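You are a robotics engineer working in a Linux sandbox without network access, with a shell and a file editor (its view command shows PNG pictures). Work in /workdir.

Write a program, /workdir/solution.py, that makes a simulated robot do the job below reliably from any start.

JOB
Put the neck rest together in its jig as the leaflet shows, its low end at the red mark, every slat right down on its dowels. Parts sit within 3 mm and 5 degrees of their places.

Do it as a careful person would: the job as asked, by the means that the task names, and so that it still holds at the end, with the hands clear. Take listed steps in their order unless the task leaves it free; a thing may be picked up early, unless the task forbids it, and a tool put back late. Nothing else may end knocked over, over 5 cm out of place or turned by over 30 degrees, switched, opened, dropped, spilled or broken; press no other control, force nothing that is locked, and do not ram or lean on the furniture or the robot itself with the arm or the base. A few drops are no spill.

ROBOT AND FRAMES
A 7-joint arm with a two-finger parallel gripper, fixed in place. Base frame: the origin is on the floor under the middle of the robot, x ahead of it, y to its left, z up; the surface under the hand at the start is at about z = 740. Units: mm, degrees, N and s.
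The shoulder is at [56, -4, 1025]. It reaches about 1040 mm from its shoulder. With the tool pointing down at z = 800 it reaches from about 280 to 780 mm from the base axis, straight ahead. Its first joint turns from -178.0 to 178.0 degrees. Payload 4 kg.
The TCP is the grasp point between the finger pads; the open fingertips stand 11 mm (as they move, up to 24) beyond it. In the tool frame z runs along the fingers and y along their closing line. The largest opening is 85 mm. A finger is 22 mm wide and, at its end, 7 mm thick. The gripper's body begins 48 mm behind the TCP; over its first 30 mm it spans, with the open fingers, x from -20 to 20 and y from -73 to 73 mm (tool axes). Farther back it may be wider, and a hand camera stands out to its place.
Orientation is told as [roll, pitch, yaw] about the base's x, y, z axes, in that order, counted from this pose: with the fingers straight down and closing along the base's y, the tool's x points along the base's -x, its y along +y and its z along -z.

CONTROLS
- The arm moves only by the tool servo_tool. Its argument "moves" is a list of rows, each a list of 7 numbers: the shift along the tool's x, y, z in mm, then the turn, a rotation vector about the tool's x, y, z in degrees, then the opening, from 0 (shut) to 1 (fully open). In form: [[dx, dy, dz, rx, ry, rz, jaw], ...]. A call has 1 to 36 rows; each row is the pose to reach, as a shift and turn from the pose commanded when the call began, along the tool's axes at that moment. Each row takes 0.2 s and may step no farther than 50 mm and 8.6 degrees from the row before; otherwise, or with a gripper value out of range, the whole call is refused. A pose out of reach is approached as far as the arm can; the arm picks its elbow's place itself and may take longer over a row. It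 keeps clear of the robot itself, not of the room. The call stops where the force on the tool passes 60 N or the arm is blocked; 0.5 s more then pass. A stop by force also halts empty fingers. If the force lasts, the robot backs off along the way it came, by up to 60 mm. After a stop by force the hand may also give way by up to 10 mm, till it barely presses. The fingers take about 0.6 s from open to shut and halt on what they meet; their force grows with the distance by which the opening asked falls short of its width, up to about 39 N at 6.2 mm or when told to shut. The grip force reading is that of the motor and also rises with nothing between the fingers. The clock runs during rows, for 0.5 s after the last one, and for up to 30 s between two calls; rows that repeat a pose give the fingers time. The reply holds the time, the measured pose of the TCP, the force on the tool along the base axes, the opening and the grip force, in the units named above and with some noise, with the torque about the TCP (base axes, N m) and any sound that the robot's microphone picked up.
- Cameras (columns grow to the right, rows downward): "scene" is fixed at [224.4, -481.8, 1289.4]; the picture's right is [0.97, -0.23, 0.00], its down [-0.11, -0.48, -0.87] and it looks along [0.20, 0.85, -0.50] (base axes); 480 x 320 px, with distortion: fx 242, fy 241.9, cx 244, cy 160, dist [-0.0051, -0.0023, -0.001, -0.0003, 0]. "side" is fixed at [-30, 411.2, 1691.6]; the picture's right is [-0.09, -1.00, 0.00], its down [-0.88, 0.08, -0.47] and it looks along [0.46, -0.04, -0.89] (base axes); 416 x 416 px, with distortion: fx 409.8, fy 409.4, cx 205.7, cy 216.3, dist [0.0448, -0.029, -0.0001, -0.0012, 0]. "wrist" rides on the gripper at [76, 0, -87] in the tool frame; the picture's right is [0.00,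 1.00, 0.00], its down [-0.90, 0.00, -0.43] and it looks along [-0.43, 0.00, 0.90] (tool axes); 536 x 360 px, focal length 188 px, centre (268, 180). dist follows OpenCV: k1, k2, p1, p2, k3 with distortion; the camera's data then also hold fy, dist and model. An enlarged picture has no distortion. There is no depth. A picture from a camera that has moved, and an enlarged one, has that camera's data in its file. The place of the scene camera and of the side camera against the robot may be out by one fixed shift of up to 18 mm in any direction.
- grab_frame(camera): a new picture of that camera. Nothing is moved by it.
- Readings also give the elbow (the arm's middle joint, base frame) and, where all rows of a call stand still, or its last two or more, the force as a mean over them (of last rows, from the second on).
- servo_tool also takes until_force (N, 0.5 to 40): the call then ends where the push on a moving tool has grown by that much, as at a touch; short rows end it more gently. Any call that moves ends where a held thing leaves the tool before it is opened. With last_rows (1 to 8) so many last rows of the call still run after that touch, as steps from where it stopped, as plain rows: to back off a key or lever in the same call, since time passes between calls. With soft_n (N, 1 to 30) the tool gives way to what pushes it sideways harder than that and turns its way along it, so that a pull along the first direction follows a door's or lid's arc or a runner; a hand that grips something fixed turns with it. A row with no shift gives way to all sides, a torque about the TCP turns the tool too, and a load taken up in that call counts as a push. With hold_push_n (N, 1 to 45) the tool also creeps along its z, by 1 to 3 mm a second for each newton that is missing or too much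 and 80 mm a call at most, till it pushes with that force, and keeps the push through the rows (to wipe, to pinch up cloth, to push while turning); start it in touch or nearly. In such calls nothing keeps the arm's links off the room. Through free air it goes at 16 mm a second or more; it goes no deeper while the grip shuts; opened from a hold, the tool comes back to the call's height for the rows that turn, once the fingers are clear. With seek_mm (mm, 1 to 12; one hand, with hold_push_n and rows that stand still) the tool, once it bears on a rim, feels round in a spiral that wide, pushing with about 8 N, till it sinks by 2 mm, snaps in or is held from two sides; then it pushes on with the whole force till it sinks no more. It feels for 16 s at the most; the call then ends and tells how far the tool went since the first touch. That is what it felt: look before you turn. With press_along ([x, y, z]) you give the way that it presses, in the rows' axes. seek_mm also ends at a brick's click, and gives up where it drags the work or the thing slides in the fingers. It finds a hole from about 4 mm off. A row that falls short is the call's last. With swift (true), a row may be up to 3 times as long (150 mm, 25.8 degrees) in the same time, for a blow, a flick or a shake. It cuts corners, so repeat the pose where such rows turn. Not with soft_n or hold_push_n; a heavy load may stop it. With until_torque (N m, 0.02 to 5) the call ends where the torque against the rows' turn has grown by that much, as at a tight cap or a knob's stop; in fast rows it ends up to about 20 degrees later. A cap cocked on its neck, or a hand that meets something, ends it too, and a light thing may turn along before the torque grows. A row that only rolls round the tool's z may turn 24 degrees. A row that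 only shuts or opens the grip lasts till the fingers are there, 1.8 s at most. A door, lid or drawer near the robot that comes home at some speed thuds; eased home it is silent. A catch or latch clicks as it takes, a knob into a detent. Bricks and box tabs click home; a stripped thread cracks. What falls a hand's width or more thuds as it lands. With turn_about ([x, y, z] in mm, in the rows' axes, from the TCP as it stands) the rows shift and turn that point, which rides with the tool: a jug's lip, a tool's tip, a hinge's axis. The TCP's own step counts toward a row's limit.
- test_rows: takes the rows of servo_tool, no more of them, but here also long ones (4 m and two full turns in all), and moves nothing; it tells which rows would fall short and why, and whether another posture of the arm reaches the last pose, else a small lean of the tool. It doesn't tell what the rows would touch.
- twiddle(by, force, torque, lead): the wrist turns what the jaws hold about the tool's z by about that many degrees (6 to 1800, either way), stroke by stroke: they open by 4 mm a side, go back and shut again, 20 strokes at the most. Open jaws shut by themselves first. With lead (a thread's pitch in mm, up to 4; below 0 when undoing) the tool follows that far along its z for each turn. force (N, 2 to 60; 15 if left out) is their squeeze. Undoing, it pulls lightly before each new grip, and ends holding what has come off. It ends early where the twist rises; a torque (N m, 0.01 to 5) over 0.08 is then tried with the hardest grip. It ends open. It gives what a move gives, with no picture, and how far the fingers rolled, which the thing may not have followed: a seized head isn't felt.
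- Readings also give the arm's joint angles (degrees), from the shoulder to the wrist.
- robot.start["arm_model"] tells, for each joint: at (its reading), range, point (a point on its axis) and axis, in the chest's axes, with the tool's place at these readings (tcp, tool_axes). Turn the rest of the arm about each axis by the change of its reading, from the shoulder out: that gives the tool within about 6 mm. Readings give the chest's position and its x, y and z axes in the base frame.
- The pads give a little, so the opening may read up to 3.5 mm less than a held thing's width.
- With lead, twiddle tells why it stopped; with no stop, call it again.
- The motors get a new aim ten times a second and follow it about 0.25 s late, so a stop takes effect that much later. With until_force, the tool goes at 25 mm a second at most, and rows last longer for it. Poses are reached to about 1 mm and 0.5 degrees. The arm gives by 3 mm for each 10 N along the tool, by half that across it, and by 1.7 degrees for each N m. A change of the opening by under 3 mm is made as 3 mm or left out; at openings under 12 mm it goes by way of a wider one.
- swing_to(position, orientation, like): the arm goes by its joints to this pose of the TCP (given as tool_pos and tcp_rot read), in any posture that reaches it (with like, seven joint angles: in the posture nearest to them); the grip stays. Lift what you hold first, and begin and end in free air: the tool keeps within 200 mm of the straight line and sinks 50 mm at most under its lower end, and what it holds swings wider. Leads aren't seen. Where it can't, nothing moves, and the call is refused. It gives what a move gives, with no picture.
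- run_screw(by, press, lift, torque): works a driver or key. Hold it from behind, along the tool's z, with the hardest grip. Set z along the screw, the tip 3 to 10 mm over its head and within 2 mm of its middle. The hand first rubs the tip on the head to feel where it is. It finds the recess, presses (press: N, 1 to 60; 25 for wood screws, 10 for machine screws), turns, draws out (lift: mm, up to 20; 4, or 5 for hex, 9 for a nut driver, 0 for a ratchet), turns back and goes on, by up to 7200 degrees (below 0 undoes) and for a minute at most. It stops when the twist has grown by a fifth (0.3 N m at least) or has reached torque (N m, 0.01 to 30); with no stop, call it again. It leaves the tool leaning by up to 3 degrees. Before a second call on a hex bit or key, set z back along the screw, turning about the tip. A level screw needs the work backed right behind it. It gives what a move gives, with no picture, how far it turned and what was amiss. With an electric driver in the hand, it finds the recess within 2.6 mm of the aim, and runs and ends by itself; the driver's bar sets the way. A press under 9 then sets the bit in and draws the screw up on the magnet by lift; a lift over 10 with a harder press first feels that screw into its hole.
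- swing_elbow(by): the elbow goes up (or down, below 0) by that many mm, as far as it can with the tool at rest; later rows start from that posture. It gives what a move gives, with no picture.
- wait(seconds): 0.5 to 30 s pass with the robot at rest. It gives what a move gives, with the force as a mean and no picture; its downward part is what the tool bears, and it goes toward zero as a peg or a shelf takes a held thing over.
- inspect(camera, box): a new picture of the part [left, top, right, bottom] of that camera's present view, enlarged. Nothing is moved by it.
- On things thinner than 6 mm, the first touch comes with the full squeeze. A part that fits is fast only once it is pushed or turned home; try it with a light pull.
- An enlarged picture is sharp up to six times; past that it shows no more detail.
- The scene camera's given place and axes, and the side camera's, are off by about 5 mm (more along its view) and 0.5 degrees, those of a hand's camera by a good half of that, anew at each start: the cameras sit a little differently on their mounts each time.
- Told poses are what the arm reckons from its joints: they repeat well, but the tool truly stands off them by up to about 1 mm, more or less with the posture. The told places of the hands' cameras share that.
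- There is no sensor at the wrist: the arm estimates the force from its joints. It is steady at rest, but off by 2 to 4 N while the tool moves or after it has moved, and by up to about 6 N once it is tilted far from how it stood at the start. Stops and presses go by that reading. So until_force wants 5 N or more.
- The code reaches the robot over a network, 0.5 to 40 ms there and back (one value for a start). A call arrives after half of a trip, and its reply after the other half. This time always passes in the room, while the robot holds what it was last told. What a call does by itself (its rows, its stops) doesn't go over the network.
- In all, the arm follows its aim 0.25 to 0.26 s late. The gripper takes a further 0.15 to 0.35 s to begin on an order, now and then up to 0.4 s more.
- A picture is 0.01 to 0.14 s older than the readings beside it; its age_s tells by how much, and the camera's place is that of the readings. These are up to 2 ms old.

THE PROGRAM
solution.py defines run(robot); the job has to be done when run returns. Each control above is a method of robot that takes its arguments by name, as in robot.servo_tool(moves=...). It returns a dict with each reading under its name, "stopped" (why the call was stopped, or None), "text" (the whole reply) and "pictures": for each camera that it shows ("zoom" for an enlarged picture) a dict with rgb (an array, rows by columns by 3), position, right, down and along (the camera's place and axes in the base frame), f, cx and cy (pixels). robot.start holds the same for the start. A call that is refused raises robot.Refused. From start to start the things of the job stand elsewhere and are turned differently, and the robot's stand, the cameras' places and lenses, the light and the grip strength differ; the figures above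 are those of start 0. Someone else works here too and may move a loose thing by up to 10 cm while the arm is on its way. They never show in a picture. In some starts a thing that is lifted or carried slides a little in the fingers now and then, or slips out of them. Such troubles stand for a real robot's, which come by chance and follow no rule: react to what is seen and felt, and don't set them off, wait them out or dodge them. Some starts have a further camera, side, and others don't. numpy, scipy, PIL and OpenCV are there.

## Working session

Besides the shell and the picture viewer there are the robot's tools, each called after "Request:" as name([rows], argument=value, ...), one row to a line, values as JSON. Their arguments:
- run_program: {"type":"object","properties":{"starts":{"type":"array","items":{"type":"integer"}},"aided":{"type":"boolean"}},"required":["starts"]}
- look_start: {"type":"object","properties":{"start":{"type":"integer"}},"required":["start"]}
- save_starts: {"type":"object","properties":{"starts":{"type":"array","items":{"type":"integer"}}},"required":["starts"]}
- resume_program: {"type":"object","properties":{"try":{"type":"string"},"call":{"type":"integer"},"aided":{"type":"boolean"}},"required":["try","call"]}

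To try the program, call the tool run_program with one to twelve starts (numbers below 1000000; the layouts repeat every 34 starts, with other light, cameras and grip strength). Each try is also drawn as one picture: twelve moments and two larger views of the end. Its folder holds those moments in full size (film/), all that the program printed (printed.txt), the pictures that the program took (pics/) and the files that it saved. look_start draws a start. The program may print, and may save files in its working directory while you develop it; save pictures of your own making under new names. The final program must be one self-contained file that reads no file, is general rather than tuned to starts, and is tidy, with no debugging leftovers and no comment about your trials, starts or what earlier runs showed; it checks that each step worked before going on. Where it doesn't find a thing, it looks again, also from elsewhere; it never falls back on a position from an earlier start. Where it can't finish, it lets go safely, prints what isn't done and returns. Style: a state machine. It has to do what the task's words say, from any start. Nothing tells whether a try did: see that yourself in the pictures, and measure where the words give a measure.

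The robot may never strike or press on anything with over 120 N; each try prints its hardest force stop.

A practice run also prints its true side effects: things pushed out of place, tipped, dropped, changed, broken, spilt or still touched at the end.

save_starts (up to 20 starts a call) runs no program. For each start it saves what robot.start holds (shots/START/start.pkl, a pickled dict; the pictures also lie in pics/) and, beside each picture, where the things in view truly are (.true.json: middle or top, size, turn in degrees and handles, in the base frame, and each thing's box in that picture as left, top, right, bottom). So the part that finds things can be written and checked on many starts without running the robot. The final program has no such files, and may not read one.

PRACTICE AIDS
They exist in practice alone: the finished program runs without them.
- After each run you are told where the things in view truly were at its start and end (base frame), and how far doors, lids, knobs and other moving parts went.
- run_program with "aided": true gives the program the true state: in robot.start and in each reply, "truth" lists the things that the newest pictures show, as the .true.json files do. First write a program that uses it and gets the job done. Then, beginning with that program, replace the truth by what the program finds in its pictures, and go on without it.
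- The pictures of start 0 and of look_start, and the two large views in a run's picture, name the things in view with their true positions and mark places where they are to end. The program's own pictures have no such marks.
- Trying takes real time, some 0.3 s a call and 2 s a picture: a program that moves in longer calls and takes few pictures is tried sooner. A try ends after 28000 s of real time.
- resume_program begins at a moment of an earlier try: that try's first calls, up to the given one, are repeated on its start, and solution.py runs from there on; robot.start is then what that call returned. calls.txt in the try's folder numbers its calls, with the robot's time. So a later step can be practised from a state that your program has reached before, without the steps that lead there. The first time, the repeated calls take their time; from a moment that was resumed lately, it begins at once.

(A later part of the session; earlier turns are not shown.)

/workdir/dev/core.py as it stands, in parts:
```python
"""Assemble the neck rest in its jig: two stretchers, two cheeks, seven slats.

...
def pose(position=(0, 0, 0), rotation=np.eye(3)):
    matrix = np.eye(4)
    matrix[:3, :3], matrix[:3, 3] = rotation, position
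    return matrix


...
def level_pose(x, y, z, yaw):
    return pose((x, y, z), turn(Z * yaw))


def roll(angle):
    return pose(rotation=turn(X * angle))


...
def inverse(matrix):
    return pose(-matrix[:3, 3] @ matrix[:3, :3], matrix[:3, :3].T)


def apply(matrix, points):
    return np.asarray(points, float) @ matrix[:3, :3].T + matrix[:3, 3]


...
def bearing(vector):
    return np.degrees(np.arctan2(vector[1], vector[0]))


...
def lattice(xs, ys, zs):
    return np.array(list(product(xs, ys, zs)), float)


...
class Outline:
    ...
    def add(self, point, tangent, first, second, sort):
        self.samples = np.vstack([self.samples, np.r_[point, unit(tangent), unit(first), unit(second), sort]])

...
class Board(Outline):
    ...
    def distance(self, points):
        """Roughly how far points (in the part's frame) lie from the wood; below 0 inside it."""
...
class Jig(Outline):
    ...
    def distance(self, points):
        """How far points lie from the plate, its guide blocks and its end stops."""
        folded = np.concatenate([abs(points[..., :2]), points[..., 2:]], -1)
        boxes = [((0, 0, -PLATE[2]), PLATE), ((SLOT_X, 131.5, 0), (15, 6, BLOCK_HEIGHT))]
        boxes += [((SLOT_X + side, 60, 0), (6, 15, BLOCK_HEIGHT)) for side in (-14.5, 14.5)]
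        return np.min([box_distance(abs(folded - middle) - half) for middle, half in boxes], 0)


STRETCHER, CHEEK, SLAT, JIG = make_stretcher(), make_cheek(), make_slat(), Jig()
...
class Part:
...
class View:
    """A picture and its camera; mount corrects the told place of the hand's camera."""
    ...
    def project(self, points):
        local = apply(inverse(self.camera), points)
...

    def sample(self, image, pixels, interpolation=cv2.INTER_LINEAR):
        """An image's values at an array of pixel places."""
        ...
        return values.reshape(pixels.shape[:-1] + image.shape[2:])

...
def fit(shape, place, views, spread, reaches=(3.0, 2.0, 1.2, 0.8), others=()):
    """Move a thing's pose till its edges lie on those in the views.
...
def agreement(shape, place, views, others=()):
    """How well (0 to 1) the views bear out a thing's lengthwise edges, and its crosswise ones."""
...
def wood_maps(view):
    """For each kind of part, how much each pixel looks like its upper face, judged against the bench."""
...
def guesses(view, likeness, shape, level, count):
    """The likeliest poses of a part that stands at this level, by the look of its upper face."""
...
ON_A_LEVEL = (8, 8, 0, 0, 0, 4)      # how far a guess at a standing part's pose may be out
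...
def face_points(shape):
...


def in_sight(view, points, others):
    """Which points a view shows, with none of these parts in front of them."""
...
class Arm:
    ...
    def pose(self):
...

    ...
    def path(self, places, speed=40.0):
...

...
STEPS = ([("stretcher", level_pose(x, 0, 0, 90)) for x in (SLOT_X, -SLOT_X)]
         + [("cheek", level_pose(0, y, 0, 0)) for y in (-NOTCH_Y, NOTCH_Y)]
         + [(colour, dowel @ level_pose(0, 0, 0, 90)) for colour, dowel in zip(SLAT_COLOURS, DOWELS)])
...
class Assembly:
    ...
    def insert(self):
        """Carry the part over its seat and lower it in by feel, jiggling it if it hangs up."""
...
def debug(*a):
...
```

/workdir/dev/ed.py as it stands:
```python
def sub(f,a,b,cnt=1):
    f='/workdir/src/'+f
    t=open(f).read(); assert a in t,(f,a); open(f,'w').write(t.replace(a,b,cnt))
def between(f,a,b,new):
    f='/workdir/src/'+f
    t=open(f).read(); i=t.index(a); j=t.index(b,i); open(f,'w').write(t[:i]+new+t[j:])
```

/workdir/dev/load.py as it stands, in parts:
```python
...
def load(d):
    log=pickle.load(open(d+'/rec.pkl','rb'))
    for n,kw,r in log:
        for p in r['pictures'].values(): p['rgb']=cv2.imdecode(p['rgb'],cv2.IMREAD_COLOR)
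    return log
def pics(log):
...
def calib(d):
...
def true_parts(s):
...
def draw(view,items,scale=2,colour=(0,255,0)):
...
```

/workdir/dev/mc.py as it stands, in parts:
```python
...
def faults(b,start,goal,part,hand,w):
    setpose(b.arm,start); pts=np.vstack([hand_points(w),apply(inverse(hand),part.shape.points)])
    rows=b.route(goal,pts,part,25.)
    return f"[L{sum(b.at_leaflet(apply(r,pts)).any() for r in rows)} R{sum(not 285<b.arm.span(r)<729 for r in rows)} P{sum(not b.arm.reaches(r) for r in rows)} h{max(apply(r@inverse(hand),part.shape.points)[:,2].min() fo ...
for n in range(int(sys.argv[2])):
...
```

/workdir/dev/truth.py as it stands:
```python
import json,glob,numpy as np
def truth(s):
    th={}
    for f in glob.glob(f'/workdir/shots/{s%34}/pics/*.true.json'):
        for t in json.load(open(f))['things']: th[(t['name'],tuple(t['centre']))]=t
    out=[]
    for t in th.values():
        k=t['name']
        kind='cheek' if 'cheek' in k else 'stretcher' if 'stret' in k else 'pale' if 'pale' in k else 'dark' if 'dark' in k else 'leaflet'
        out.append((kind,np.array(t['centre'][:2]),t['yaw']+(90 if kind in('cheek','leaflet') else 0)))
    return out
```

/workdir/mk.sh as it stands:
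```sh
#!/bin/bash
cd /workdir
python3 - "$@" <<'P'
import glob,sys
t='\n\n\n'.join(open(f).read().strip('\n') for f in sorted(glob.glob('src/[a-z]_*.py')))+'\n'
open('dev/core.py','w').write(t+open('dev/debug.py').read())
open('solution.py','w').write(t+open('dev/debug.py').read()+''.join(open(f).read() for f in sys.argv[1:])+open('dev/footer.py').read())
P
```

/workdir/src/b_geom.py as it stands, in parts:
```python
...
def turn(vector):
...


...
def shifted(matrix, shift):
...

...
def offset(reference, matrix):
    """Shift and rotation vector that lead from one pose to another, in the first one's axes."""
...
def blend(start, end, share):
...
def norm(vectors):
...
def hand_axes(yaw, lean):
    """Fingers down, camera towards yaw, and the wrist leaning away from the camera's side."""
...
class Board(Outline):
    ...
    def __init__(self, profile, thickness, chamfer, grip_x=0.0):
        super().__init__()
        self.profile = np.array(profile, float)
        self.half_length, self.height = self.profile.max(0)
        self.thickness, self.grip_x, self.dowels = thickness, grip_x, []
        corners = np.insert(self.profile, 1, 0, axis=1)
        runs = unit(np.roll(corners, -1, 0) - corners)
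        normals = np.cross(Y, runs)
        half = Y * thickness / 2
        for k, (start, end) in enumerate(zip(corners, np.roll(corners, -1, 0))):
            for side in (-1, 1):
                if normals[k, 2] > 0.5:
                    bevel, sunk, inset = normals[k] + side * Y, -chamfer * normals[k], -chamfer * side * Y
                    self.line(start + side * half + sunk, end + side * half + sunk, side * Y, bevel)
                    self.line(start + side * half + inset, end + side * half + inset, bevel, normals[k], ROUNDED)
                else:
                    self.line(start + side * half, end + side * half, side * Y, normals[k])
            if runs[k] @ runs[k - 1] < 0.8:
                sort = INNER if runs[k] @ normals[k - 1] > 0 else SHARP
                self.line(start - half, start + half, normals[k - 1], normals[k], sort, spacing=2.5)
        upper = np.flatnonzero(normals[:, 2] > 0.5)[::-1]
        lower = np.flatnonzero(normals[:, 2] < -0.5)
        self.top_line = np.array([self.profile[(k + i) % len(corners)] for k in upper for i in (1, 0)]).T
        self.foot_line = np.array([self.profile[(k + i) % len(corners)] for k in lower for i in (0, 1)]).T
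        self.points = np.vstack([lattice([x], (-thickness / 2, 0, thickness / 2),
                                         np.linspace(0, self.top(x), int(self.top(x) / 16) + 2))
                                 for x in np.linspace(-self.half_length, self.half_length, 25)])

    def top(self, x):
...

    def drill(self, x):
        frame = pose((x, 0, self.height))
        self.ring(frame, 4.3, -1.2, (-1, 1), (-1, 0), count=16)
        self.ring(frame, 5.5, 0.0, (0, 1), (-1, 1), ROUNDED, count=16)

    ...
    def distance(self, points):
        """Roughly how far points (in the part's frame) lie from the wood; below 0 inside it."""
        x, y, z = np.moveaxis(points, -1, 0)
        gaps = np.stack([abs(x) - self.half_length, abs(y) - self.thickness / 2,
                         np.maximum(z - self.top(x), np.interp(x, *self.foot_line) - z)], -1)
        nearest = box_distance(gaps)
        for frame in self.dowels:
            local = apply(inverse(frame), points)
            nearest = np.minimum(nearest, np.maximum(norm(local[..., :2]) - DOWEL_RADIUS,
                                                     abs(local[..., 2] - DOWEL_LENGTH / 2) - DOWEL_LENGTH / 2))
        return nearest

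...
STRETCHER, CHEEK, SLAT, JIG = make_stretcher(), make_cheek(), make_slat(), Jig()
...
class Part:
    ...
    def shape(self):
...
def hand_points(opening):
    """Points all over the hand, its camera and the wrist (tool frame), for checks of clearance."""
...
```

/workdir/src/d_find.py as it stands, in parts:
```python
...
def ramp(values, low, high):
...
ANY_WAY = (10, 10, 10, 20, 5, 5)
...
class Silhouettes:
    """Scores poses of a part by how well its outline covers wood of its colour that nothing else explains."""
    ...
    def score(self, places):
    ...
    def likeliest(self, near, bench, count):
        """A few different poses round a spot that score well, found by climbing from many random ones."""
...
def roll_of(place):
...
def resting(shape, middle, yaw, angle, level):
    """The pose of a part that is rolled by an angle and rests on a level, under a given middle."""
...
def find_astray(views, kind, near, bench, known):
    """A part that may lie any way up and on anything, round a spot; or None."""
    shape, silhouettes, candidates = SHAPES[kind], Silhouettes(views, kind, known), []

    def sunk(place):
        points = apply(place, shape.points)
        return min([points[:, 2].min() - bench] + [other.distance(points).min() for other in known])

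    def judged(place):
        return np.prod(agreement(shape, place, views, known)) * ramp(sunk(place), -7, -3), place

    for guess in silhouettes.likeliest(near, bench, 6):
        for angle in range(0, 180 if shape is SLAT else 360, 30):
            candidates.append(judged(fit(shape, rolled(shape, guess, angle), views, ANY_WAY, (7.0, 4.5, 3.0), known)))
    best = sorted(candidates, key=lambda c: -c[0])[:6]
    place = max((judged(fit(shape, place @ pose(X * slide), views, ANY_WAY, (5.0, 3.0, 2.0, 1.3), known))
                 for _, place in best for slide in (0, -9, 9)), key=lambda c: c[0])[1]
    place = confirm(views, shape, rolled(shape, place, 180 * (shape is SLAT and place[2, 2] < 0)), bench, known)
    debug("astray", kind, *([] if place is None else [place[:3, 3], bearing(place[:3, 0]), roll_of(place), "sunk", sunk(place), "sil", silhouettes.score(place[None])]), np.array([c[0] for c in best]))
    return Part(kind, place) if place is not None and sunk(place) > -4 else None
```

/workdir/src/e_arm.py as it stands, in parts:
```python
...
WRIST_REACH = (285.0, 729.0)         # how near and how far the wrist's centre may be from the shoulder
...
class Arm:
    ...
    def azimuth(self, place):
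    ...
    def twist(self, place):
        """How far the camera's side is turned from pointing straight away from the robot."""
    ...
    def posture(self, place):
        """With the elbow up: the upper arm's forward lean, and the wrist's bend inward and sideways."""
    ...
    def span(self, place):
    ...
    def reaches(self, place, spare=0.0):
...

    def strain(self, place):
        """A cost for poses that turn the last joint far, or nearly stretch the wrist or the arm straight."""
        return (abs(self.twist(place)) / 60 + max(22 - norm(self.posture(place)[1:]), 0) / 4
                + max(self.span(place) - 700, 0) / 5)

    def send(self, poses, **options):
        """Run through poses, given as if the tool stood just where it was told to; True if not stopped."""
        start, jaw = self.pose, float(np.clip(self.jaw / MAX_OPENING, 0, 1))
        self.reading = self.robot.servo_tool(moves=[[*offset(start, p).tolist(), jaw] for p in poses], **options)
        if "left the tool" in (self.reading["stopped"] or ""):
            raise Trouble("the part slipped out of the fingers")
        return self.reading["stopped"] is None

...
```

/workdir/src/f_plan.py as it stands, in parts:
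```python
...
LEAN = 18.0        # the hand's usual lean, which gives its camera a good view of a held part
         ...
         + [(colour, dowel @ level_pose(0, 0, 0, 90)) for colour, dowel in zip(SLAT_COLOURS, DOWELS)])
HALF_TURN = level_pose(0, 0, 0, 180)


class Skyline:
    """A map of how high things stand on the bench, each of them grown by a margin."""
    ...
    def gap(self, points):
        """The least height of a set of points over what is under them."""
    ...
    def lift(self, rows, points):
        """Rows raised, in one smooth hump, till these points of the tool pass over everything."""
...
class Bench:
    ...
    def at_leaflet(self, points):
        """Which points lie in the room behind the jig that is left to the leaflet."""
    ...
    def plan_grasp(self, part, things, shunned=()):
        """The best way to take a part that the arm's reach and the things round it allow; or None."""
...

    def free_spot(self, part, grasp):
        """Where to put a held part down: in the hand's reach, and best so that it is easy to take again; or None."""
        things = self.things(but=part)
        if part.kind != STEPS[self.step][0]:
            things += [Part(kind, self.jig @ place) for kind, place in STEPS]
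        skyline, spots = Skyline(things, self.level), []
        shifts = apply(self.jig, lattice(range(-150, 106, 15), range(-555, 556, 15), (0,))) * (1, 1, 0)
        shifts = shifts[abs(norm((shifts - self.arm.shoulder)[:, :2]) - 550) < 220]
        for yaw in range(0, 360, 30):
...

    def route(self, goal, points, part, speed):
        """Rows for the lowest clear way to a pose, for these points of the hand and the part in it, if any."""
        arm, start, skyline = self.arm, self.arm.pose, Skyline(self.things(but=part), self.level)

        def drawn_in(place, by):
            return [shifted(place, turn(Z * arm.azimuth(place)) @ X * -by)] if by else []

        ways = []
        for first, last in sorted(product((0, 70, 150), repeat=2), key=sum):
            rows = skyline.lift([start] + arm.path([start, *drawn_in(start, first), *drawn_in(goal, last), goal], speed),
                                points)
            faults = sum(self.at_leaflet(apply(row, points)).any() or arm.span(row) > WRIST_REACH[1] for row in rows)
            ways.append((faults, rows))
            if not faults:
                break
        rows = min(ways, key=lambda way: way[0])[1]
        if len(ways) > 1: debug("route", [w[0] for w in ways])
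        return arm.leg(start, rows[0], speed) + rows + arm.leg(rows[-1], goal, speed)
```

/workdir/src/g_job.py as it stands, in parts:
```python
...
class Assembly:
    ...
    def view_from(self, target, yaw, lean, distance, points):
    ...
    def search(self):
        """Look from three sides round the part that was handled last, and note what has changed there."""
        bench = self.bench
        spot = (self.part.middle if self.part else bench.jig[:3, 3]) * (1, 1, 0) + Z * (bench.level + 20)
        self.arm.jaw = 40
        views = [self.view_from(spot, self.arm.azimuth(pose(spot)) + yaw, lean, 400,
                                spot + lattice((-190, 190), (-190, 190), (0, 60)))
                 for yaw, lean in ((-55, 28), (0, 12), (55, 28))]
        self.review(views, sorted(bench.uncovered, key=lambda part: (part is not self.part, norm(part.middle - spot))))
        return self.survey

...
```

View /workdir/view/a.png

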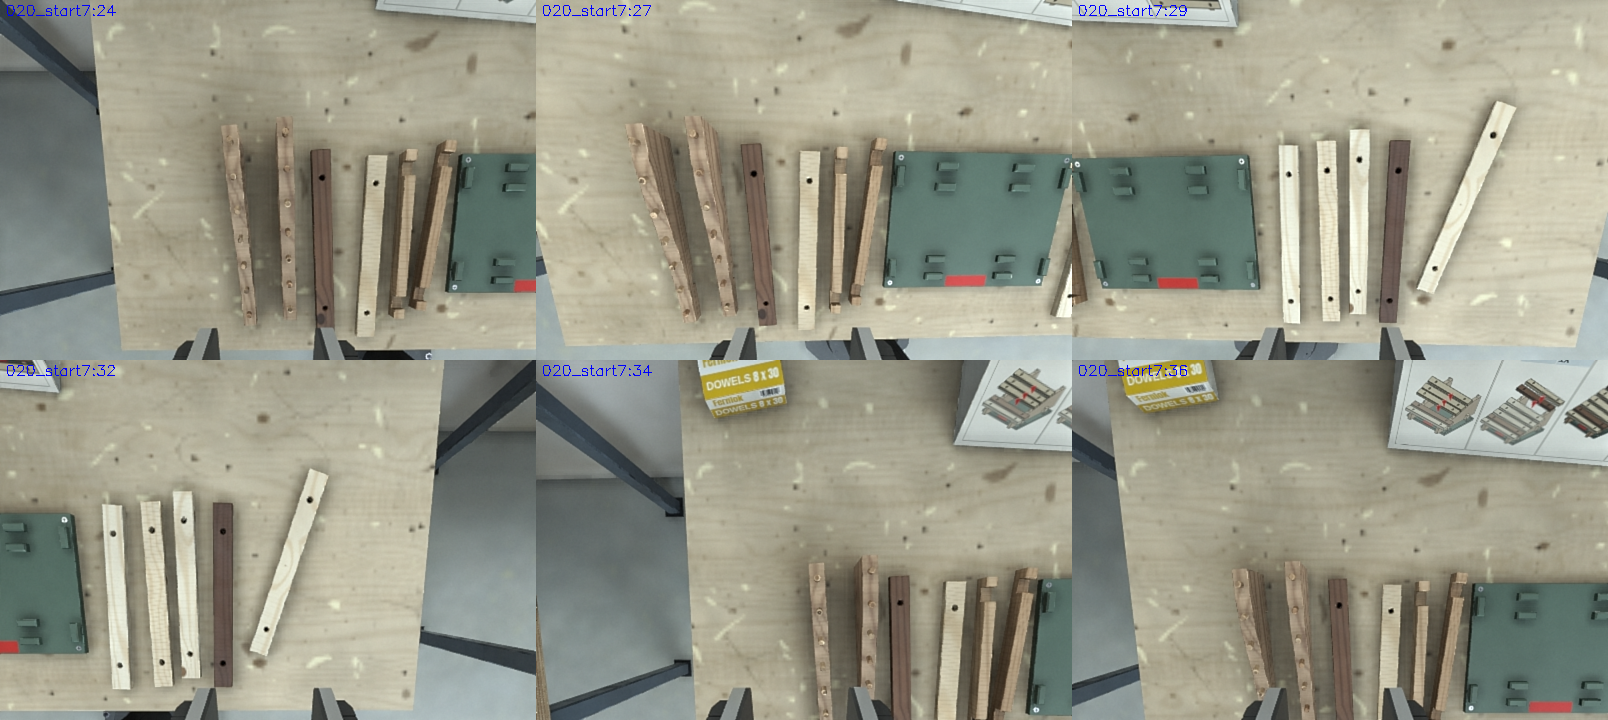

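```bash
cd /workdir; cat > dev/t6.py <<'E'
from load import *
d='runs/020_start7'; log=load(d); jig,m=calib(d)
vs=[View(log[i-1][2]['pictures']['zoom'],m,40) for i in (29,32)]
level=jig[2,3]-12; known=[Part('jig',jig)]
maps=[wood_maps(v) for v in vs]
for v,w in zip(vs,maps):
    for place in guesses(v,w['pale'],SLAT,level,8):
        p=fit(SLAT,place,vs,ON_A_LEVEL,(6.0,4.0,2.5,1.8),known)
        face=apply(p,face_points(SLAT))
        wooden=[view.sample(wood['pale'], view.project(face)) * in_sight(view, face, known) for view, wood in zip(vs, maps)]
        print(apply(inverse(jig),place[:3,3]),apply(inverse(jig),p[:3,3]),np.array(agreement(SLAT,p,vs,known)),np.max(wooden,0).mean())
cv2.imwrite('view/a.png',np.vstack([np.hstack([draw(v,[],1),cv2.cvtColor((w['pale']*255).astype(np.uint8),cv2.COLOR_GRAY2BGR)]) for v,w in zip(vs,maps)]))
E
python3 dev/t6.py
```

```text
[ -20.06 -259.36  -12.  ] [ -19.06 -261.21  -12.  ] [0.73 0.73] 0.9380493
[  27.44 -463.48  -12.  ] [  28.15 -461.32  -12.  ] [0.77 0.71] 0.55366564
[  51.94 -259.54  -12.  ] [  51.57 -260.54  -12.  ] [0.5  0.14] 0.7745602
[ -92.07 -263.19  -12.  ] [ -90.89 -262.    -12.  ] [0.58 0.22] 0.8067118
[  -4.18 -307.4   -12.  ] [  -5.33 -308.07  -12.  ] [0.73 0.72] 0.8244141
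[ 115.37 -491.7   -12.  ] [ 114.97 -490.71  -12.  ] [0.49 0.07] 0.5991283
[  63.82 -307.57  -12.  ] [  65.05 -307.97  -12.  ] [0.52 0.11] 0.6856731
[ -17.77 -262.97  -12.  ] [ -19.06 -261.21  -12.  ] [0.73 0.73] 0.9380493
[  29.74 -463.09  -12.  ] [  28.15 -461.32  -12.  ] [0.77 0.7 ] 0.55366564
[ -93.77 -262.79  -12.  ] [ -95.16 -262.06  -12.  ] [0.59 0.28] 0.705726
[  -5.89 -311.    -12.  ] [  -5.33 -308.07  -12.  ] [0.73 0.72] 0.8244141
[  50.24 -259.14  -12.  ] [  51.57 -260.53  -12.  ] [0.5  0.14] 0.77463037
[ 145.65 -499.37  -12.  ] [ 146.46 -501.37  -12.  ] [0.42 0.08] 0.4791816
[  62.12 -307.17  -12.  ] [  63.31 -307.95  -12.  ] [0.53 0.09] 0.6807417
```

View /workdir/view/a.png

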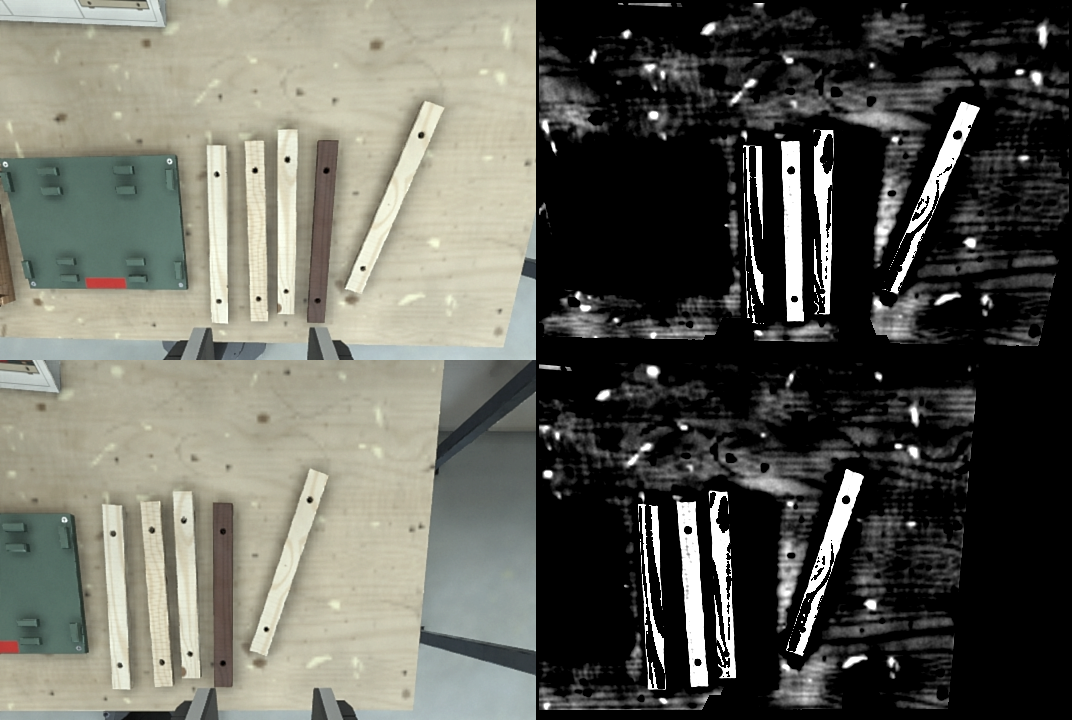

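```bash
cd /workdir; ls shots | wc -l; cat > dev/col2.py <<'E'
from load import *
import os
rows=[]
seen=set()
for d in sorted(glob.glob('runs/01[0-9]_*')+glob.glob('runs/02*'))[::-1]:
    s=int(d.split('start')[1])
    if s in seen or not os.path.exists(d+'/rec.pkl'): continue
    try: jig,m=calib(d)
    except Exception as e: continue
    seen.add(s); log=load(d); ps=true_parts(s)
    vs=[View(p,m,op) for p,op in pics(log)[8:12]]
    st={k:[] for k in ('bench','pale','dark','cheek','stretcher','floor','jig')}
    for v in vs:
        col=cv2.GaussianBlur(v.colour,(0,0),0.7)
        def get(pts,oth):
            ok=in_sight(v,pts,oth); return v.sample(col,v.project(pts))[ok]
        for p in ps:
            pts=apply(p.pose,np.vstack([face_points(p.shape)+Y*y for y in(-4,4)]))
            st[p.kind].append(get(pts,[q for q in ps if q is not p]))
        pts=apply(jig,lattice(range(-150,150,20),range(-600,600,20),(-11.,))); pts=pts[np.min([q.distance(pts) for q in ps+[Part('jig',jig)]],0)>12]
        st['bench'].append(get(pts,ps))
        st['floor'].append(get(apply(jig,lattice(range(-150,300,20),(-760,-730,730,760),(-11.,))),[]))
        st['jig'].append(get(apply(jig,lattice(range(-40,40,20),range(-90,90,20),(0.,))),[]))
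    f=lambda c:np.column_stack([c.mean(1),c[:,0]-c[:,1],c[:,0]-c[:,2]])
    b=np.median(f(np.vstack(st['bench'])),0)
    o=f'{s:3d} bench {b}'
    for k in ('pale','dark','cheek','floor'):
        c=np.vstack(st[k])
        if len(c): c=f(c)-b; o+=f' {k} '+' '.join(f'{a:.2f}/{z:.2f}' for a,z in zip(*np.percentile(c,[10,90],axis=0)))
    print(o.replace('0.','.'))
E
python3 dev/col2.py
```

```text
34
  7 bench [5.24 .02 .15] pale .09/.29 -.03/.00 -.08/.01 dark -.64/-.47 .10/.15 .04/.15 cheek -.30/-.05 .06/.09 .07/.13 floor -.76/-.05 -.13/-.08 -.28/-.17
  6 bench [5.33 .08 .19] pale .08/.23 -.04/.01 -.09/.01 dark -.71/-.54 .10/.14 .05/.14 cheek -.35/-.05 .06/.10 .07/.15 floor -.75/-.02 -.12/-.04 -.28/-.11
 22 bench [5.11 .1  .29] pale .12/.23 -.04/.00 -.09/.00 dark -.66/-.45 .10/.15 .04/.15 cheek -.25/-.03 .06/.09 .07/.13 floor -.69/-.05 -.11/-.06 -.28/-.15
  2 bench [5.21 .1  .26] pale .11/.27 -.05/.00 -.10/.01 dark -.69/-.53 .10/.14 .05/.14 cheek -.29/-.05 .06/.09 .07/.13 floor -.66/.04 -.11/-.06 -.27/-.14
 19 bench [5.01 .11 .3 ] pale .13/.33 -.03/.01 -.08/.01 dark -.69/-.47 .09/.13 .03/.13 cheek -.32/-.03 .06/.09 .07/.12 floor -.60/.05 -.11/-.06 -.27/-.14
 23 bench [5.34 .1  .22] pale .11/.24 -.10/.00 -.14/.01 dark -.63/-.50 .10/.14 .04/.15 cheek -.32/-.08 .06/.09 .07/.13 floor -.72/.02 -.12/-.06 -.28/-.14
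 26 bench [5.11 .06 .19] pale .11/.27 -.04/.00 -.10/.01 dark -.66/-.50 .10/.14 .05/.15 cheek -.34/-.07 .06/.10 .07/.15 floor -.80/-.08 -.12/-.05 -.30/-.13
  1 bench [5.12 .07 .19] pale .10/.24 -.03/.01 -.07/.01 dark -.65/-.48 .09/.14 .03/.13 cheek -.29/-.04 .06/.10 .07/.14 floor -.61/.03 -.11/-.06 -.25/-.12
  5 bench [5.1  .13 .3 ] pale .13/.25 -.03/.01 -.08/.01 dark -.70/-.51 .09/.14 .03/.14 cheek -.27/-.01 .05/.09 .07/.13 floor -.69/-.08 -.12/-.05 -.29/-.13
  4 bench [5.25 .16 .33] pale .09/.22 -.05/.00 -.09/.01 dark -.67/-.50 .11/.14 .06/.14 cheek -.30/-.07 .06/.09 .07/.12 floor -.78/-.06 -.12/-.05 -.25/-.11
  3 bench [5.2  .12 .28] pale .07/.28 -.04/.01 -.08/.01 dark -.71/-.50 .09/.14 .03/.14 cheek -.33/-.08 .05/.09 .07/.13 floor -.66/.03 -.12/-.05 -.28/-.13
 14 bench [5.17 .14 .32] pale .11/.23 -.03/.01 -.08/.01 dark -.69/-.56 .10/.14 .04/.14 cheek -.30/-.08 .06/.10 .08/.13 floor -.68/-.00 -.11/-.05 -.27/-.12
 12 bench [5.21 .16 .39] pale .14/.27 -.06/.00 -.11/.00 dark -.63/-.48 .10/.15 .03/.15 cheek -.27/-.06 .06/.10 .07/.15 floor -.79/-.06 -.12/-.05 -.28/-.16
 10 bench [5.23 .07 .19] pale .07/.26 -.04/.01 -.08/.01 dark -.68/-.54 .10/.14 .05/.13 cheek -.40/-.12 .06/.09 .07/.12 floor -.68/.04 -.12/-.05 -.27/-.12
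 34 bench [5.22 .09 .24] pale .11/.26 -.04/.01 -.08/.01 dark -.66/-.48 .10/.14 .04/.14 cheek -.34/-.06 .06/.10 .07/.14 floor -.70/.00 -.12/-.04 -.27/-.12
 64 bench [5.08 .13 .29] pale .09/.28 -.05/-.00 -.10/.01 dark -.67/-.47 .10/.14 .04/.15 cheek -.31/-.07 .05/.09 .06/.14 floor -.63/.04 -.13/-.08 -.29/-.16
 48 bench [5.34 .11 .24] pale .11/.25 -.10/.00 -.16/.01 dark -.69/-.52 .10/.15 .05/.15 cheek -.33/-.09 .06/.09 .07/.13 floor -.65/.02 -.12/-.06 -.28/-.12
 47 bench [5.23 .09 .23] pale .10/.30 -.04/.01 -.08/.01 dark -.71/-.49 .10/.13 .05/.12 cheek -.31/-.05 .06/.09 .07/.13 floor -.63/.04 -.12/-.06 -.26/-.13
 45 bench [5.25 .1  .27] pale .09/.25 -.04/.00 -.09/.01 dark -.68/-.51 .09/.14 .04/.15 cheek -.35/-.09 .05/.09 .07/.14 floor -.70/-.01 -.11/-.05 -.27/-.12
 43 bench [5.27 .08 .25] pale .09/.28 -.05/.00 -.11/.01 dark -.68/-.51 .11/.14 .06/.14 cheek -.34/-.09 .06/.09 .07/.13 floor -.64/.08 -.13/-.06 -.27/-.12
 40 bench [5.24 .14 .31] pale .09/.23 -.04/.01 -.09/.01 dark -.72/-.52 .10/.14 .05/.14 cheek -.35/-.07 .06/.10 .07/.15 floor -.73/-.04 -.12/-.05 -.27/-.13
 35 bench [5.18 .11 .23] pale .10/.26 -.03/.01 -.07/.01 dark -.71/-.53 .09/.14 .04/.14 cheek -.33/-.06 .06/.09 .07/.13 floor -.73/-.03 -.12/-.05 -.24/-.12
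```

```bash
cd /workdir; cat > /tmp/e4.py <<'E'
import sys; sys.path.insert(0,'/workdir/dev')
from ed import *
between('d_find.py','    light, red = colour.mean(2)','def guesses','''    light, red, warmth = colour.mean(2), colour[..., 0] - colour[..., 1], colour[..., 0] - colour[..., 2]
    bench = (view.open > 0) & (warmth > min(0.06, np.median(warmth) - 0.01))
    shade, red, warmth = (values - np.median(values[bench]) for values in (light, red, warmth))
    weight = (bench & (warmth > -0.12) & (shade > -0.35)).astype(np.float32) + 1e-3
    nearby = cv2.blur(light * weight, (91, 91)) / cv2.blur(weight, (91, 91))
    brown = ramp(red, 0.02, 0.045) * ramp(red, 0.13, 0.1) * ramp(shade, -0.5, -0.15)
    pale = ramp(light - nearby, 0.0, 0.12) * ramp(red, 0.05, 0.025) * ((warmth > -0.12) | (shade > 0.12))
    return {"stretcher": brown, "cheek": brown, "pale": pale, "dark": ramp(red, 0.07, 0.1) * ramp(shade, -0.15, -0.3)}


''')
E
python3 /tmp/e4.py; ./mk.sh; python3 dev/t6.py | head -8; cat > dev/t7.py <<'E'
from load import *
import time
d='runs/020_start6'; log=load(d); jig,m=calib(d)
vs=[View(log[i-1][2]['pictures']['zoom'],m,40) for i in (107,109,111)]
ps=true_parts(6); known=[Part('jig',jig)]+[p for p in ps if p.shape is SLAT]+[Part('stretcher',jig@STEPS[k][1]) for k in(0,1)]
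print([t for t in log[110][2]['truth'] if 'cheek' in t['name']] if isinstance(log[110][2]['truth'],list) else [t for t in log[110][2]['truth']['things'] if 'cheek' in t['name']])
S=Silhouettes(vs,'cheek',known)
best=[]
for a in range(40,80,5):
    c=pose(Z*CHEEK.height/2); p=level_pose(635,249,799,45)@roll(a)@inverse(c)
    p=fit(CHEEK,p,vs,ANY_WAY,(7,4.5,3,2),known); best.append((np.prod(agreement(CHEEK,p,vs,known)),p))
q,p=max(best,key=lambda c:c[0]); print(q,roll_of(p),p[:3,3],S.score(p[None]))
gs=S.likeliest(np.array([617,264.]),740,6)
for g in gs: print(g[:3,3],bearing(g[:3,0]),roll_of(g),S.score(g[None]))
cv2.imwrite('view/a.png',np.vstack([np.hstack([draw(v,[(CHEEK,p),(CHEEK,gs[0],(255,0,0))],1) for v in vs]),np.hstack([cv2.cvtColor((i*255).astype(np.uint8),cv2.COLOR_GRAY2BGR) for i in S.inner])]))
E
python3 dev/t7.py
```

```text
[  -4.18 -307.4   -12.  ] [  -5.33 -308.07  -12.  ] [0.73 0.72] 0.9859375
[ -23.91 -199.36  -12.  ] [ -23.85 -198.75  -12.  ] [0.64 0.75] 0.975
[  27.45 -459.48  -12.  ] [  28.15 -461.32  -12.  ] [0.77 0.7 ] 0.9471052
[ -20.06 -259.36  -12.  ] [ -19.06 -261.21  -12.  ] [0.73 0.73] 0.9160897
[ -40.5  -439.32  -12.  ] [ -37.58 -439.08  -12.  ] [0.58 0.05] 0.7956941
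[  63.82 -307.57  -12.  ] [  65.05 -307.97  -12.  ] [0.52 0.11] 0.7987456
[ -91.9  -195.19  -12.  ] [ -95.81 -196.13  -12.  ] [0.49 0.13] 0.7601847
[  44.09 -199.52  -12.  ] [  43.85 -201.28  -12.  ] [0.47 0.1 ] 0.7318481
[{'name': 'dowelled cheek', 'centre': [636.0, 248.0, 796.0], 'size': [20.0, 271.0, 106.0], 'yaw': -45.0, 'tilt': 69, 'foot_top_z': [767.0, 824.0]}, {'name': 'dowelled cheek', 'centre': [284.0, 698.0, 793.0], 'size': [20.0, 271.0, 106.0], 'yaw': -40.0, 'tilt': 0, 'foot_top_z': [740.0, 846.0]}]
0.3600145395354784 69.14215286487347 [600.84 282.15 776.83] [0.89]
[598.67 282.5  778.24] 46.02476164604165 74.24034730479244 [0.9]
[601.55 286.57 794.73] 47.43880351037114 116.13585241634742 [0.88]
[597.16 283.54 776.37] 46.28047285125279 93.47490424305603 [0.87]
[601.93 282.53 787.74] 44.00219447979622 75.11408701655516 [0.86]
[600.6  284.64 778.02] 47.108807184009876 69.39292625857462 [0.85]
[599.04 283.16 771.14] 44.62008478439757 79.42527982797553 [0.85]
```

View /workdir/view/a.png

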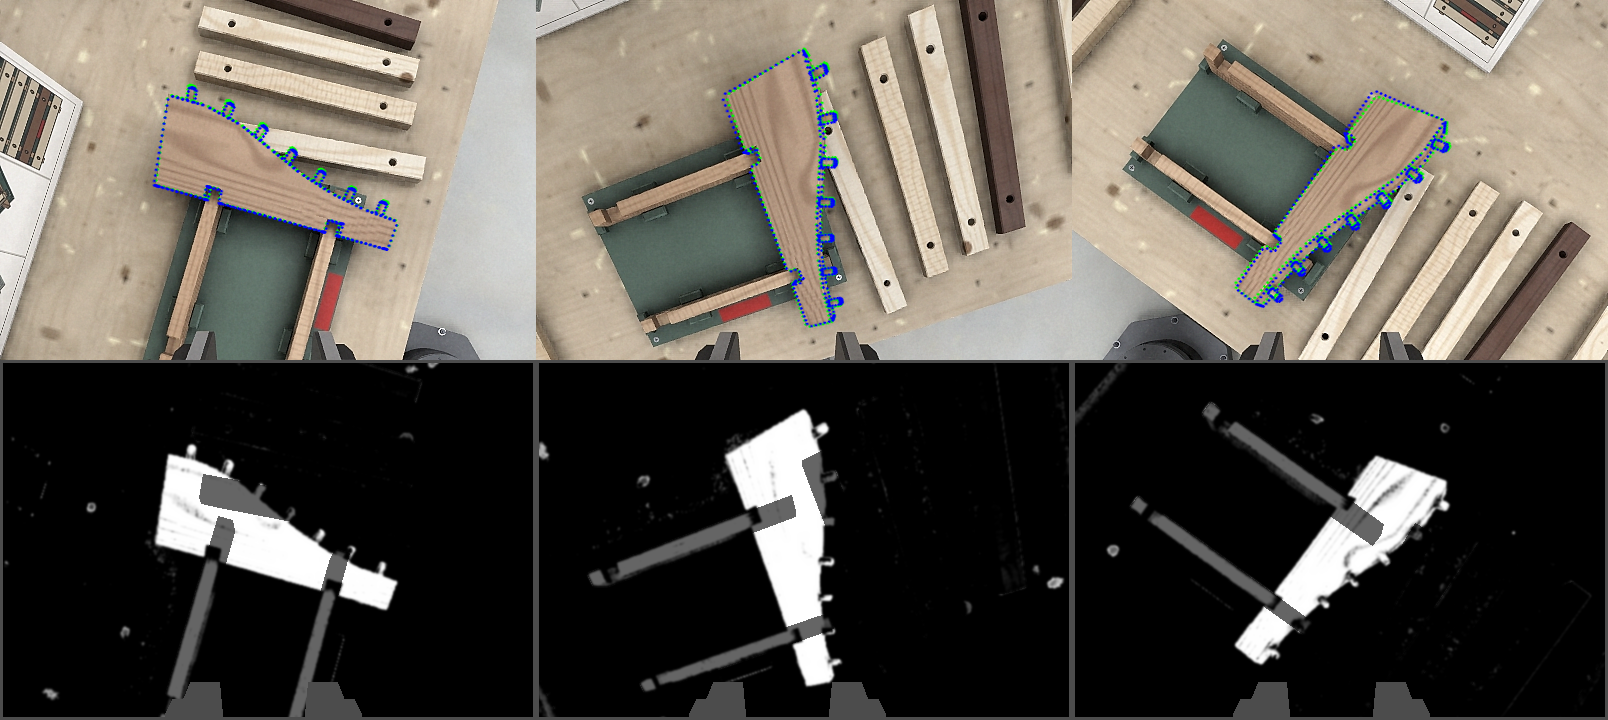

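```bash
cd /workdir; cat > /tmp/e5.py <<'E'
import sys; sys.path.insert(0,'/workdir/dev')
from ed import *
sub('b_geom.py','''                                         np.linspace(0, self.top(x), int(self.top(x) / 16) + 2))''','''                                         np.linspace(self.foot(x), self.top(x), max(int(self.top(x) / 16) + 2, 3)))''')
sub('b_geom.py','''    def drill(self, x):''','''    def foot(self, x):
        return np.interp(x, *self.foot_line)

    def drill(self, x):''')
sub('b_geom.py','np.interp(x, *self.foot_line) - z)], -1)','self.foot(x) - z)], -1)')
between('d_find.py','    def sunk(place):','    for guess in silhouettes','''    def possible(place):
        """From 1 down to 0, as a pose sinks into the bench or the jig, or coincides with another part's."""
        points, core = apply(place, shape.points), apply(place, face_points(shape) - 6 * Z)
        sunk = min(points[:, 2].min() - bench, known[0].distance(points).min())
        return ramp(sunk, -7, -3) * ramp(max((other.distance(core) < 0).mean() for other in known), 0.5, 0.2)

    def judged(place):
        return np.prod(agreement(shape, place, views, known)) * possible(place), place

''')
sub('d_find.py','"sunk", sunk(place)','"possible", possible(place)')
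sub('d_find.py','sunk(place) > -4 else None','possible(place) > 0.7 else None')
sub('d_find.py','round a spot; or None."""','round a spot; or None. known begins with the jig."""')
# arm
between('e_arm.py','    def strain(','    def send(','''    def bend(self, place):
        return norm(self.posture(place)[1:])

    def strain(self, place):
        """A cost for poses that turn the last joint far, or nearly stretch the wrist or the arm straight."""
        return abs(self.twist(place)) / 60 + max(22 - self.bend(place), 0) / 4 + max(self.span(place) - 700, 0) / 5

    def at_ease(self, place):
        """Whether a pose is in reach with the joints well away from where they could flip over."""
        return self.reaches(place) and self.bend(place) > 12 and self.span(place) > 330

''')
between('f_plan.py','        def drawn_in(place, by):','        if len(ways) > 1','''        def stop_near(place, inward):
            """A stop nearer to the robot or farther from it, with the hand leaning no more than usual."""
            if inward is None:
                return []
            upright = pose(place[:3, 3], hand_axes(bearing(place[:3, 0]), 0))
            share = LEAN / max(norm(offset(upright, place)), LEAN)
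            return [shifted(blend(upright, place, share), turn(Z * arm.azimuth(place)) @ X * -inward)]

        ways = []
        for first, last in product((None, 0, 70, -70, 150), repeat=2):
            stops = [start, *stop_near(start, first), *stop_near(goal, last), goal]
            rows = skyline.lift([start] + arm.path(stops, speed), points)
            faults = sum(2 * self.at_leaflet(apply(row, points)).any() + 3 * (arm.span(row) > WRIST_REACH[1])
                         + (not arm.at_ease(row)) for row in rows)
            ways.append((faults + len(rows) / 5, rows))
            if len(ways) == 1 and not faults:
                break
        rows = min(ways, key=lambda way: way[0])[1]
''')
sub('f_plan.py','debug("route", [w[0] for w in ways])','debug("route", ways[0][0] - len(ways[0][1]) / 5, min(w[0] for w in ways) - len(rows) / 5, len(ways[0][1]), len(rows))')
between('f_plan.py','    def free_spot','    def route','''    def spots(self, part, angle, things):
        """Poses in which a part would rest, rolled by an angle: on the jig if it is due, and on the bare bench."""
        skyline, spots = Skyline(things, self.level), []
        shifts = apply(self.jig, lattice(range(-150, 106, 15), range(-555, 556, 15), (0,))) * (1, 1, 0)
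        shifts = shifts[abs(norm((shifts - self.arm.shoulder)[:, :2]) - 550) < 220]
        for yaw in range(0, 360, 30):
            place = resting(part.shape, np.zeros(3), self.facing + yaw, angle, self.level)
            points = shifts[:, None] + apply(place, part.shape.points)
            x, y, _ = np.moveaxis(apply(inverse(self.jig), points), -1, 0)
            on_bench = (x > -170) & (abs(y) < 620) & ~self.at_leaflet(points)
            spots += [shifted(place, shift) for shift in shifts[on_bench.all(1) & (skyline.gap(points) > -0.5)]]
        if angle == 0 and part.kind == STEPS[self.step][0]:
            spots += [self.jig @ place for place in PARKING.get(part.kind, ())
                      if self.room(apply(self.jig @ place, part.shape.points + Z), things) > 0]
        return sorted(spots, key=lambda s: norm(s[:3, 3] - part.pose[:3, 3]) + 2 * norm(s[:3, 3] - self.jig[:3, 3]))

    def free_spot(self, part, grasp):
        """Where to put a held part down: in easy reach, and best so that it is easy to take again; or None."""
        things, rated = self.things(but=part), []
        if part.kind != STEPS[self.step][0]:
            things += [Part(kind, self.jig @ place) for kind, place in STEPS]
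        for spot in self.spots(part, grasp.left_at, things):
            tool = spot @ grasp.hand
            if not (self.arm.at_ease(tool) and self.arm.at_ease(shifted(tool, 60 * Z))):
                continue
            room = self.room(apply(tool, hand_points(grasp.width + 8)), things)
            if room > 4:
                then = self.plan_grasp(Part(part.kind, spot), things)
                rated.append(((then.cost if then else 99) + 2 * self.arm.strain(tool) + max(10 - room, 0) / 2
                              + norm(spot[:3, 3] - self.jig[:3, 3]) / 100, spot))
                if len(rated) > 25 and min(r[0] for r in rated) < grasp.cost or len(rated) > 100:
                    break
        return min(rated, key=lambda r: r[0])[1] if rated else None

''')
sub('f_plan.py','HALF_TURN = level_pose(0, 0, 0, 180)\n','''HALF_TURN = level_pose(0, 0, 0, 180)
PARKING = {"stretcher": [level_pose(-66, y, 0, yaw) for y in (-15, 15) for yaw in (0, 180)],
           "cheek": [level_pose(0, y, STRETCHER.height, yaw) @ pose(-27 * X) for y in (0, 40) for yaw in (0, 180)]}
''')
sub('g_job.py','''        views = [self.view_from(spot, self.arm.azimuth(pose(spot)) + yaw, lean, 400,''','''        aside = 12 * (self.setbacks % 3 - 1)
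        views = [self.view_from(spot, self.arm.azimuth(pose(spot)) + aside + yaw, lean, 400,''')
E
python3 /tmp/e5.py; ./mk.sh; sed -i 's/P{sum(not b.arm.reaches(r) for r in rows)}/P{sum(not b.arm.at_ease(r) for r in rows)} n{len(rows)}/; s/a,740)$/a,apply(sp,part.shape.points)[:,2].min())/' dev/mc.py
(timeout 500 python3 dev/mc.py 1 30 "[0,1]" > /tmp/mc1.txt 2>&1 &) ; timeout 500 python3 dev/mc.py 2 30 "[2,3]" > /tmp/mc2.txt 2>&1; sleep 20; cat /tmp/mc1.txt /tmp/mc2.txt | cut -c1-170
```

```text
16 1 lv 23 90 [-73.  12.] 90>90/31@[ 30. 167.][L0 R0 P0 n22 h52] 90>0/16@[ 30. 180.][L0 R0 P0 n20 h24] ok2 1s
28 0 lv 23 -90 [41. 75.] -90>0/17@[-66.  15.][L0 R0 P0 n29 h39] ok5 1s
15 1 lv 23 90 [-19. 144.] 90>0/16@[-15. 225.][L0 R0 P0 n49 h75] ok5 1s
8 0 lv 23 0 [ 27. 128.] ok3 0s
9 1 lv 13 -90 [-52. 163.] -90>0/15@[  0. 180.][L0 R0 P0 n28 h54] ok2 1s
26 0 lv 23 90 [61.  5.] 90>0/20@[-150.   30.][L0 R0 P0 n22 h39] ok3 1s
15 1 lv 23 0 [-69.  29.] ok3 0s
17 1 lv 0 0 [ 98. 197.] ok2 0s
18 1 lv 13 90 [-21. 189.] 90>90/34@[ 15. 208.][L0 R0 P0 n8 h52] 90>0/17@[ 15. 180.][L0 R0 P5 n20 h20] ok4 1s
16 1 lv 0 90 [ 23. 517.] 90>90/34@[-163.   60.][L0 R0 P0 n36 h120] 90>0/15@[ 30. 180.][L0 R0 P0 n37 h35] ok2 2s
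15 0 lv 23 -90 [36. 38.] -90>-90/31@[-163. -435.][L0 R0 P0 n37 h39] -90>0/16@[-66. -15.][L0 R0 P0 n37 h35] ok5 1s
30 1 lv 16 -90 [-32. 219.] -90>0/18@[-15. 225.][L0 R0 P0 n46 h67] ok3 1s
15 1 lv 23 90 [-39.  72.] 90>0/15@[-135. -435.][L0 R0 P0 n31 h52] ok2 1s
2 1 lv 0 0 [-15. 209.] ok3 0s
19 0 lv 0 0 [ 35. 191.] ok3 0s
12 0 lv 23 0 [63. 74.] ok2 0s
9 0 lv 23 90 [ 1. 77.] 90>0/18@[-150.   60.][L0 R0 P0 n28 h39] ok3 1s
2 1 lv 23 90 [-48.  51.] 90>90/32@[-163.   30.][L0 R0 P3 n48 h52] 90>0/15@[ 30. 225.][L0 R0 P0 n37 h53] ok3 1s
16 1 lv 46 90 [  2. 297.] 90>90/31@[ 30. 167.][L0 R0 P0 n24 h102] 90>0/16@[ 30. 180.][L0 R0 P0 n20 h24] ok2 1s
15 1 lv 0 -90 [-29. 189.] -90>0/16@[-135. -435.][L0 R0 P0 n43 h53] ok2 1s
31 1 lv 23 -90 [-69.  13.] -90>-90/31@[ 30. 167.][L0 R0 P0 n18 h52] -90>0/16@[ 15. 180.][L0 R0 P0 n20 h24] ok2 1s
31 1 lv 23 0 [-49. 123.] ok2 0s
31 1 lv 23 -90 [-58.  55.] -90>-90/32@[ 30. 167.][L0 R0 P0 n17 h39] -90>0/16@[ 15. 180.][L0 R0 P0 n20 h24] ok2 1s
32 0 lv 23 -90 [-30. 135.] -90>0/17@[-66. -15.][L0 R0 P0 n62 h40] ok3 1s
3 1 lv 23 90 [-72. 156.] 90>0/15@[ 30. 210.][L0 R0 P0 n27 h54] ok2 1s
10 0 lv 23 -90 [70. 34.] -90>-90/32@[-137. -150.][L0 R0 P7 n41 h39] -90>0/17@[-66. -15.][L0 R0 P0 n37 h35] ok5 1s
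29 1 lv 23 90 [-39. 139.] 90>0/16@[-66. -15.][L0 R0 P0 n25 h54] ok5 1s
33 1 lv 23 90 [-49.  74.] 90>0/16@[ 15. 225.][L0 R0 P8 n41 h53] ok4 1s
26 0 lv 23 0 [78.  7.] ok3 0s
21 0 lv 23 -90 [56. 58.] -90>-90/32@[ 30. 208.][L0 R0 P0 n20 h39] -90>0/17@[-66. -15.][L0 R0 P0 n20 h37] ok3 1s
28 2 lv 16 90 [  4. 222.] 90>0/16@[-27.   0.][L0 R0 P0 n26 h60] ok2 0s
6 3 lv 16 -90 [ 51. 368.] -90>0/18@[-27.  40.][L2 R0 P0 n27 h60] ok0 1s
23 3 lv 16 -90 [ 49. 317.] -90>0/16@[-27.  40.][L2 R0 P0 n27 h60] ok2 1s
6 2 lv 41 -90 [ -7. 140.] -90>0/16@[-27.  40.][L0 R0 P0 n23 h60] ok0 0s
7 2 lv 41 90 [-17.  37.] 90>0/16@[-27.   0.][L0 R0 P0 n25 h60] ok2 1s
23 2 lv 41 90 [43. 73.] 90>0/16@[-27.  40.][L0 R0 P0 n23 h60] ok2 0s
7 2 lv 41 90 [ 23. -55.] 90>0/16@[-27.   0.][L0 R0 P0 n24 h60] ok2 1s
11 3 lv 0 90 [ 15. 427.] 90>0/16@[-27.  40.][L0 R0 P0 n25 h60] ok0 0s
9 3 lv 41 90 [ 26. 163.] 90>0/16@[-27.   0.][L0 R0 P0 n25 h60] ok0 0s
13 2 lv 16 -90 [  6. 306.] -90>0/18@[-27.  40.][L0 R0 P0 n24 h60] ok0 1s
12 2 lv 0 90 [ 45. 199.] 90>0/19@[-27.  40.][L3 R0 P0 n29 h62] ok2 1s
25 2 lv 41 90 [15. 81.] 90>0/16@[-27.  40.][L0 R0 P0 n27 h60] ok2 0s
33 3 lv 0 -90 [ 60. 462.] -90>0/16@[ 13. 180.][L0 R0 P0 n27 h33] ok2 1s
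10 2 lv 41 -90 [ 4. -2.] -90>0/16@[-27.  40.][L0 R0 P0 n22 h60] ok2 1s
8 2 lv 23 90 [-16. 187.] 90>0/16@[-27.  40.][L0 R0 P0 n24 h60] ok2 0s
7 3 lv 16 -90 [-18. 357.] -90>0/16@[-27.   0.][L0 R0 P0 n25 h60] ok2 1s
9 2 lv 16 -90 [  0. 283.] -90>0/18@[-27.   0.][L0 R0 P0 n26 h60] ok1 1s
15 2 lv 41 90 [-20. -43.] 90>0/16@[-27.  40.][L0 R0 P0 n23 h60] ok2 1s
27 3 lv 0 90 [-19. 457.] 90>0/16@[  -2. -555.][L0 R0 P0 n53 h114] ok1 0s
27 3 lv 16 90 [-16. 280.] 90>0/16@[  -2. -555.][L0 R0 P0 n44 h113] ok1 0s
12 3 lv 16 90 [ 34. 247.] 90>0/16@[-27.  40.][L0 R0 P0 n22 h60] ok2 0s
3 3 lv 41 -90 [ -7. 136.] -90>0/16@[-27.   0.][L0 R0 P0 n25 h63] ok1 1s
17 3 lv 16 90 [ 87. 413.] 90>0/15@[-27.  -0.][L3 R0 P0 n25 h60] ok0 1s
12 2 lv 16 90 [ 80. 349.] 90>0/18@[-27.  40.][L4 R0 P0 n28 h60] ok2 1s
10 3 lv 16 90 [ 15. 389.] 90>0/19@[-27.  40.][L0 R0 P0 n22 h60] ok2 1s
24 2 lv 41 90 [ -4. -86.] 90>0/16@[-27.   0.][L0 R0 P0 n25 h60] ok2 1s
29 3 lv 41 90 [  6. 119.] 90>0/16@[-27.   0.][L0 R0 P0 n26 h60] ok2 0s
31 2 lv 41 90 [ -2. -20.] 90>0/16@[-27.  40.][L0 R0 P0 n23 h60] ok0 0s
14 3 lv 0 -90 [120. 445.] -90>0/16@[ 13. 210.][L0 R0 P0 n33 h31] ok2 1s
24 2 lv 16 -90 [ 20. 363.] -90>0/16@[-27.  40.][L0 R0 P0 n24 h60] ok2 1s
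```

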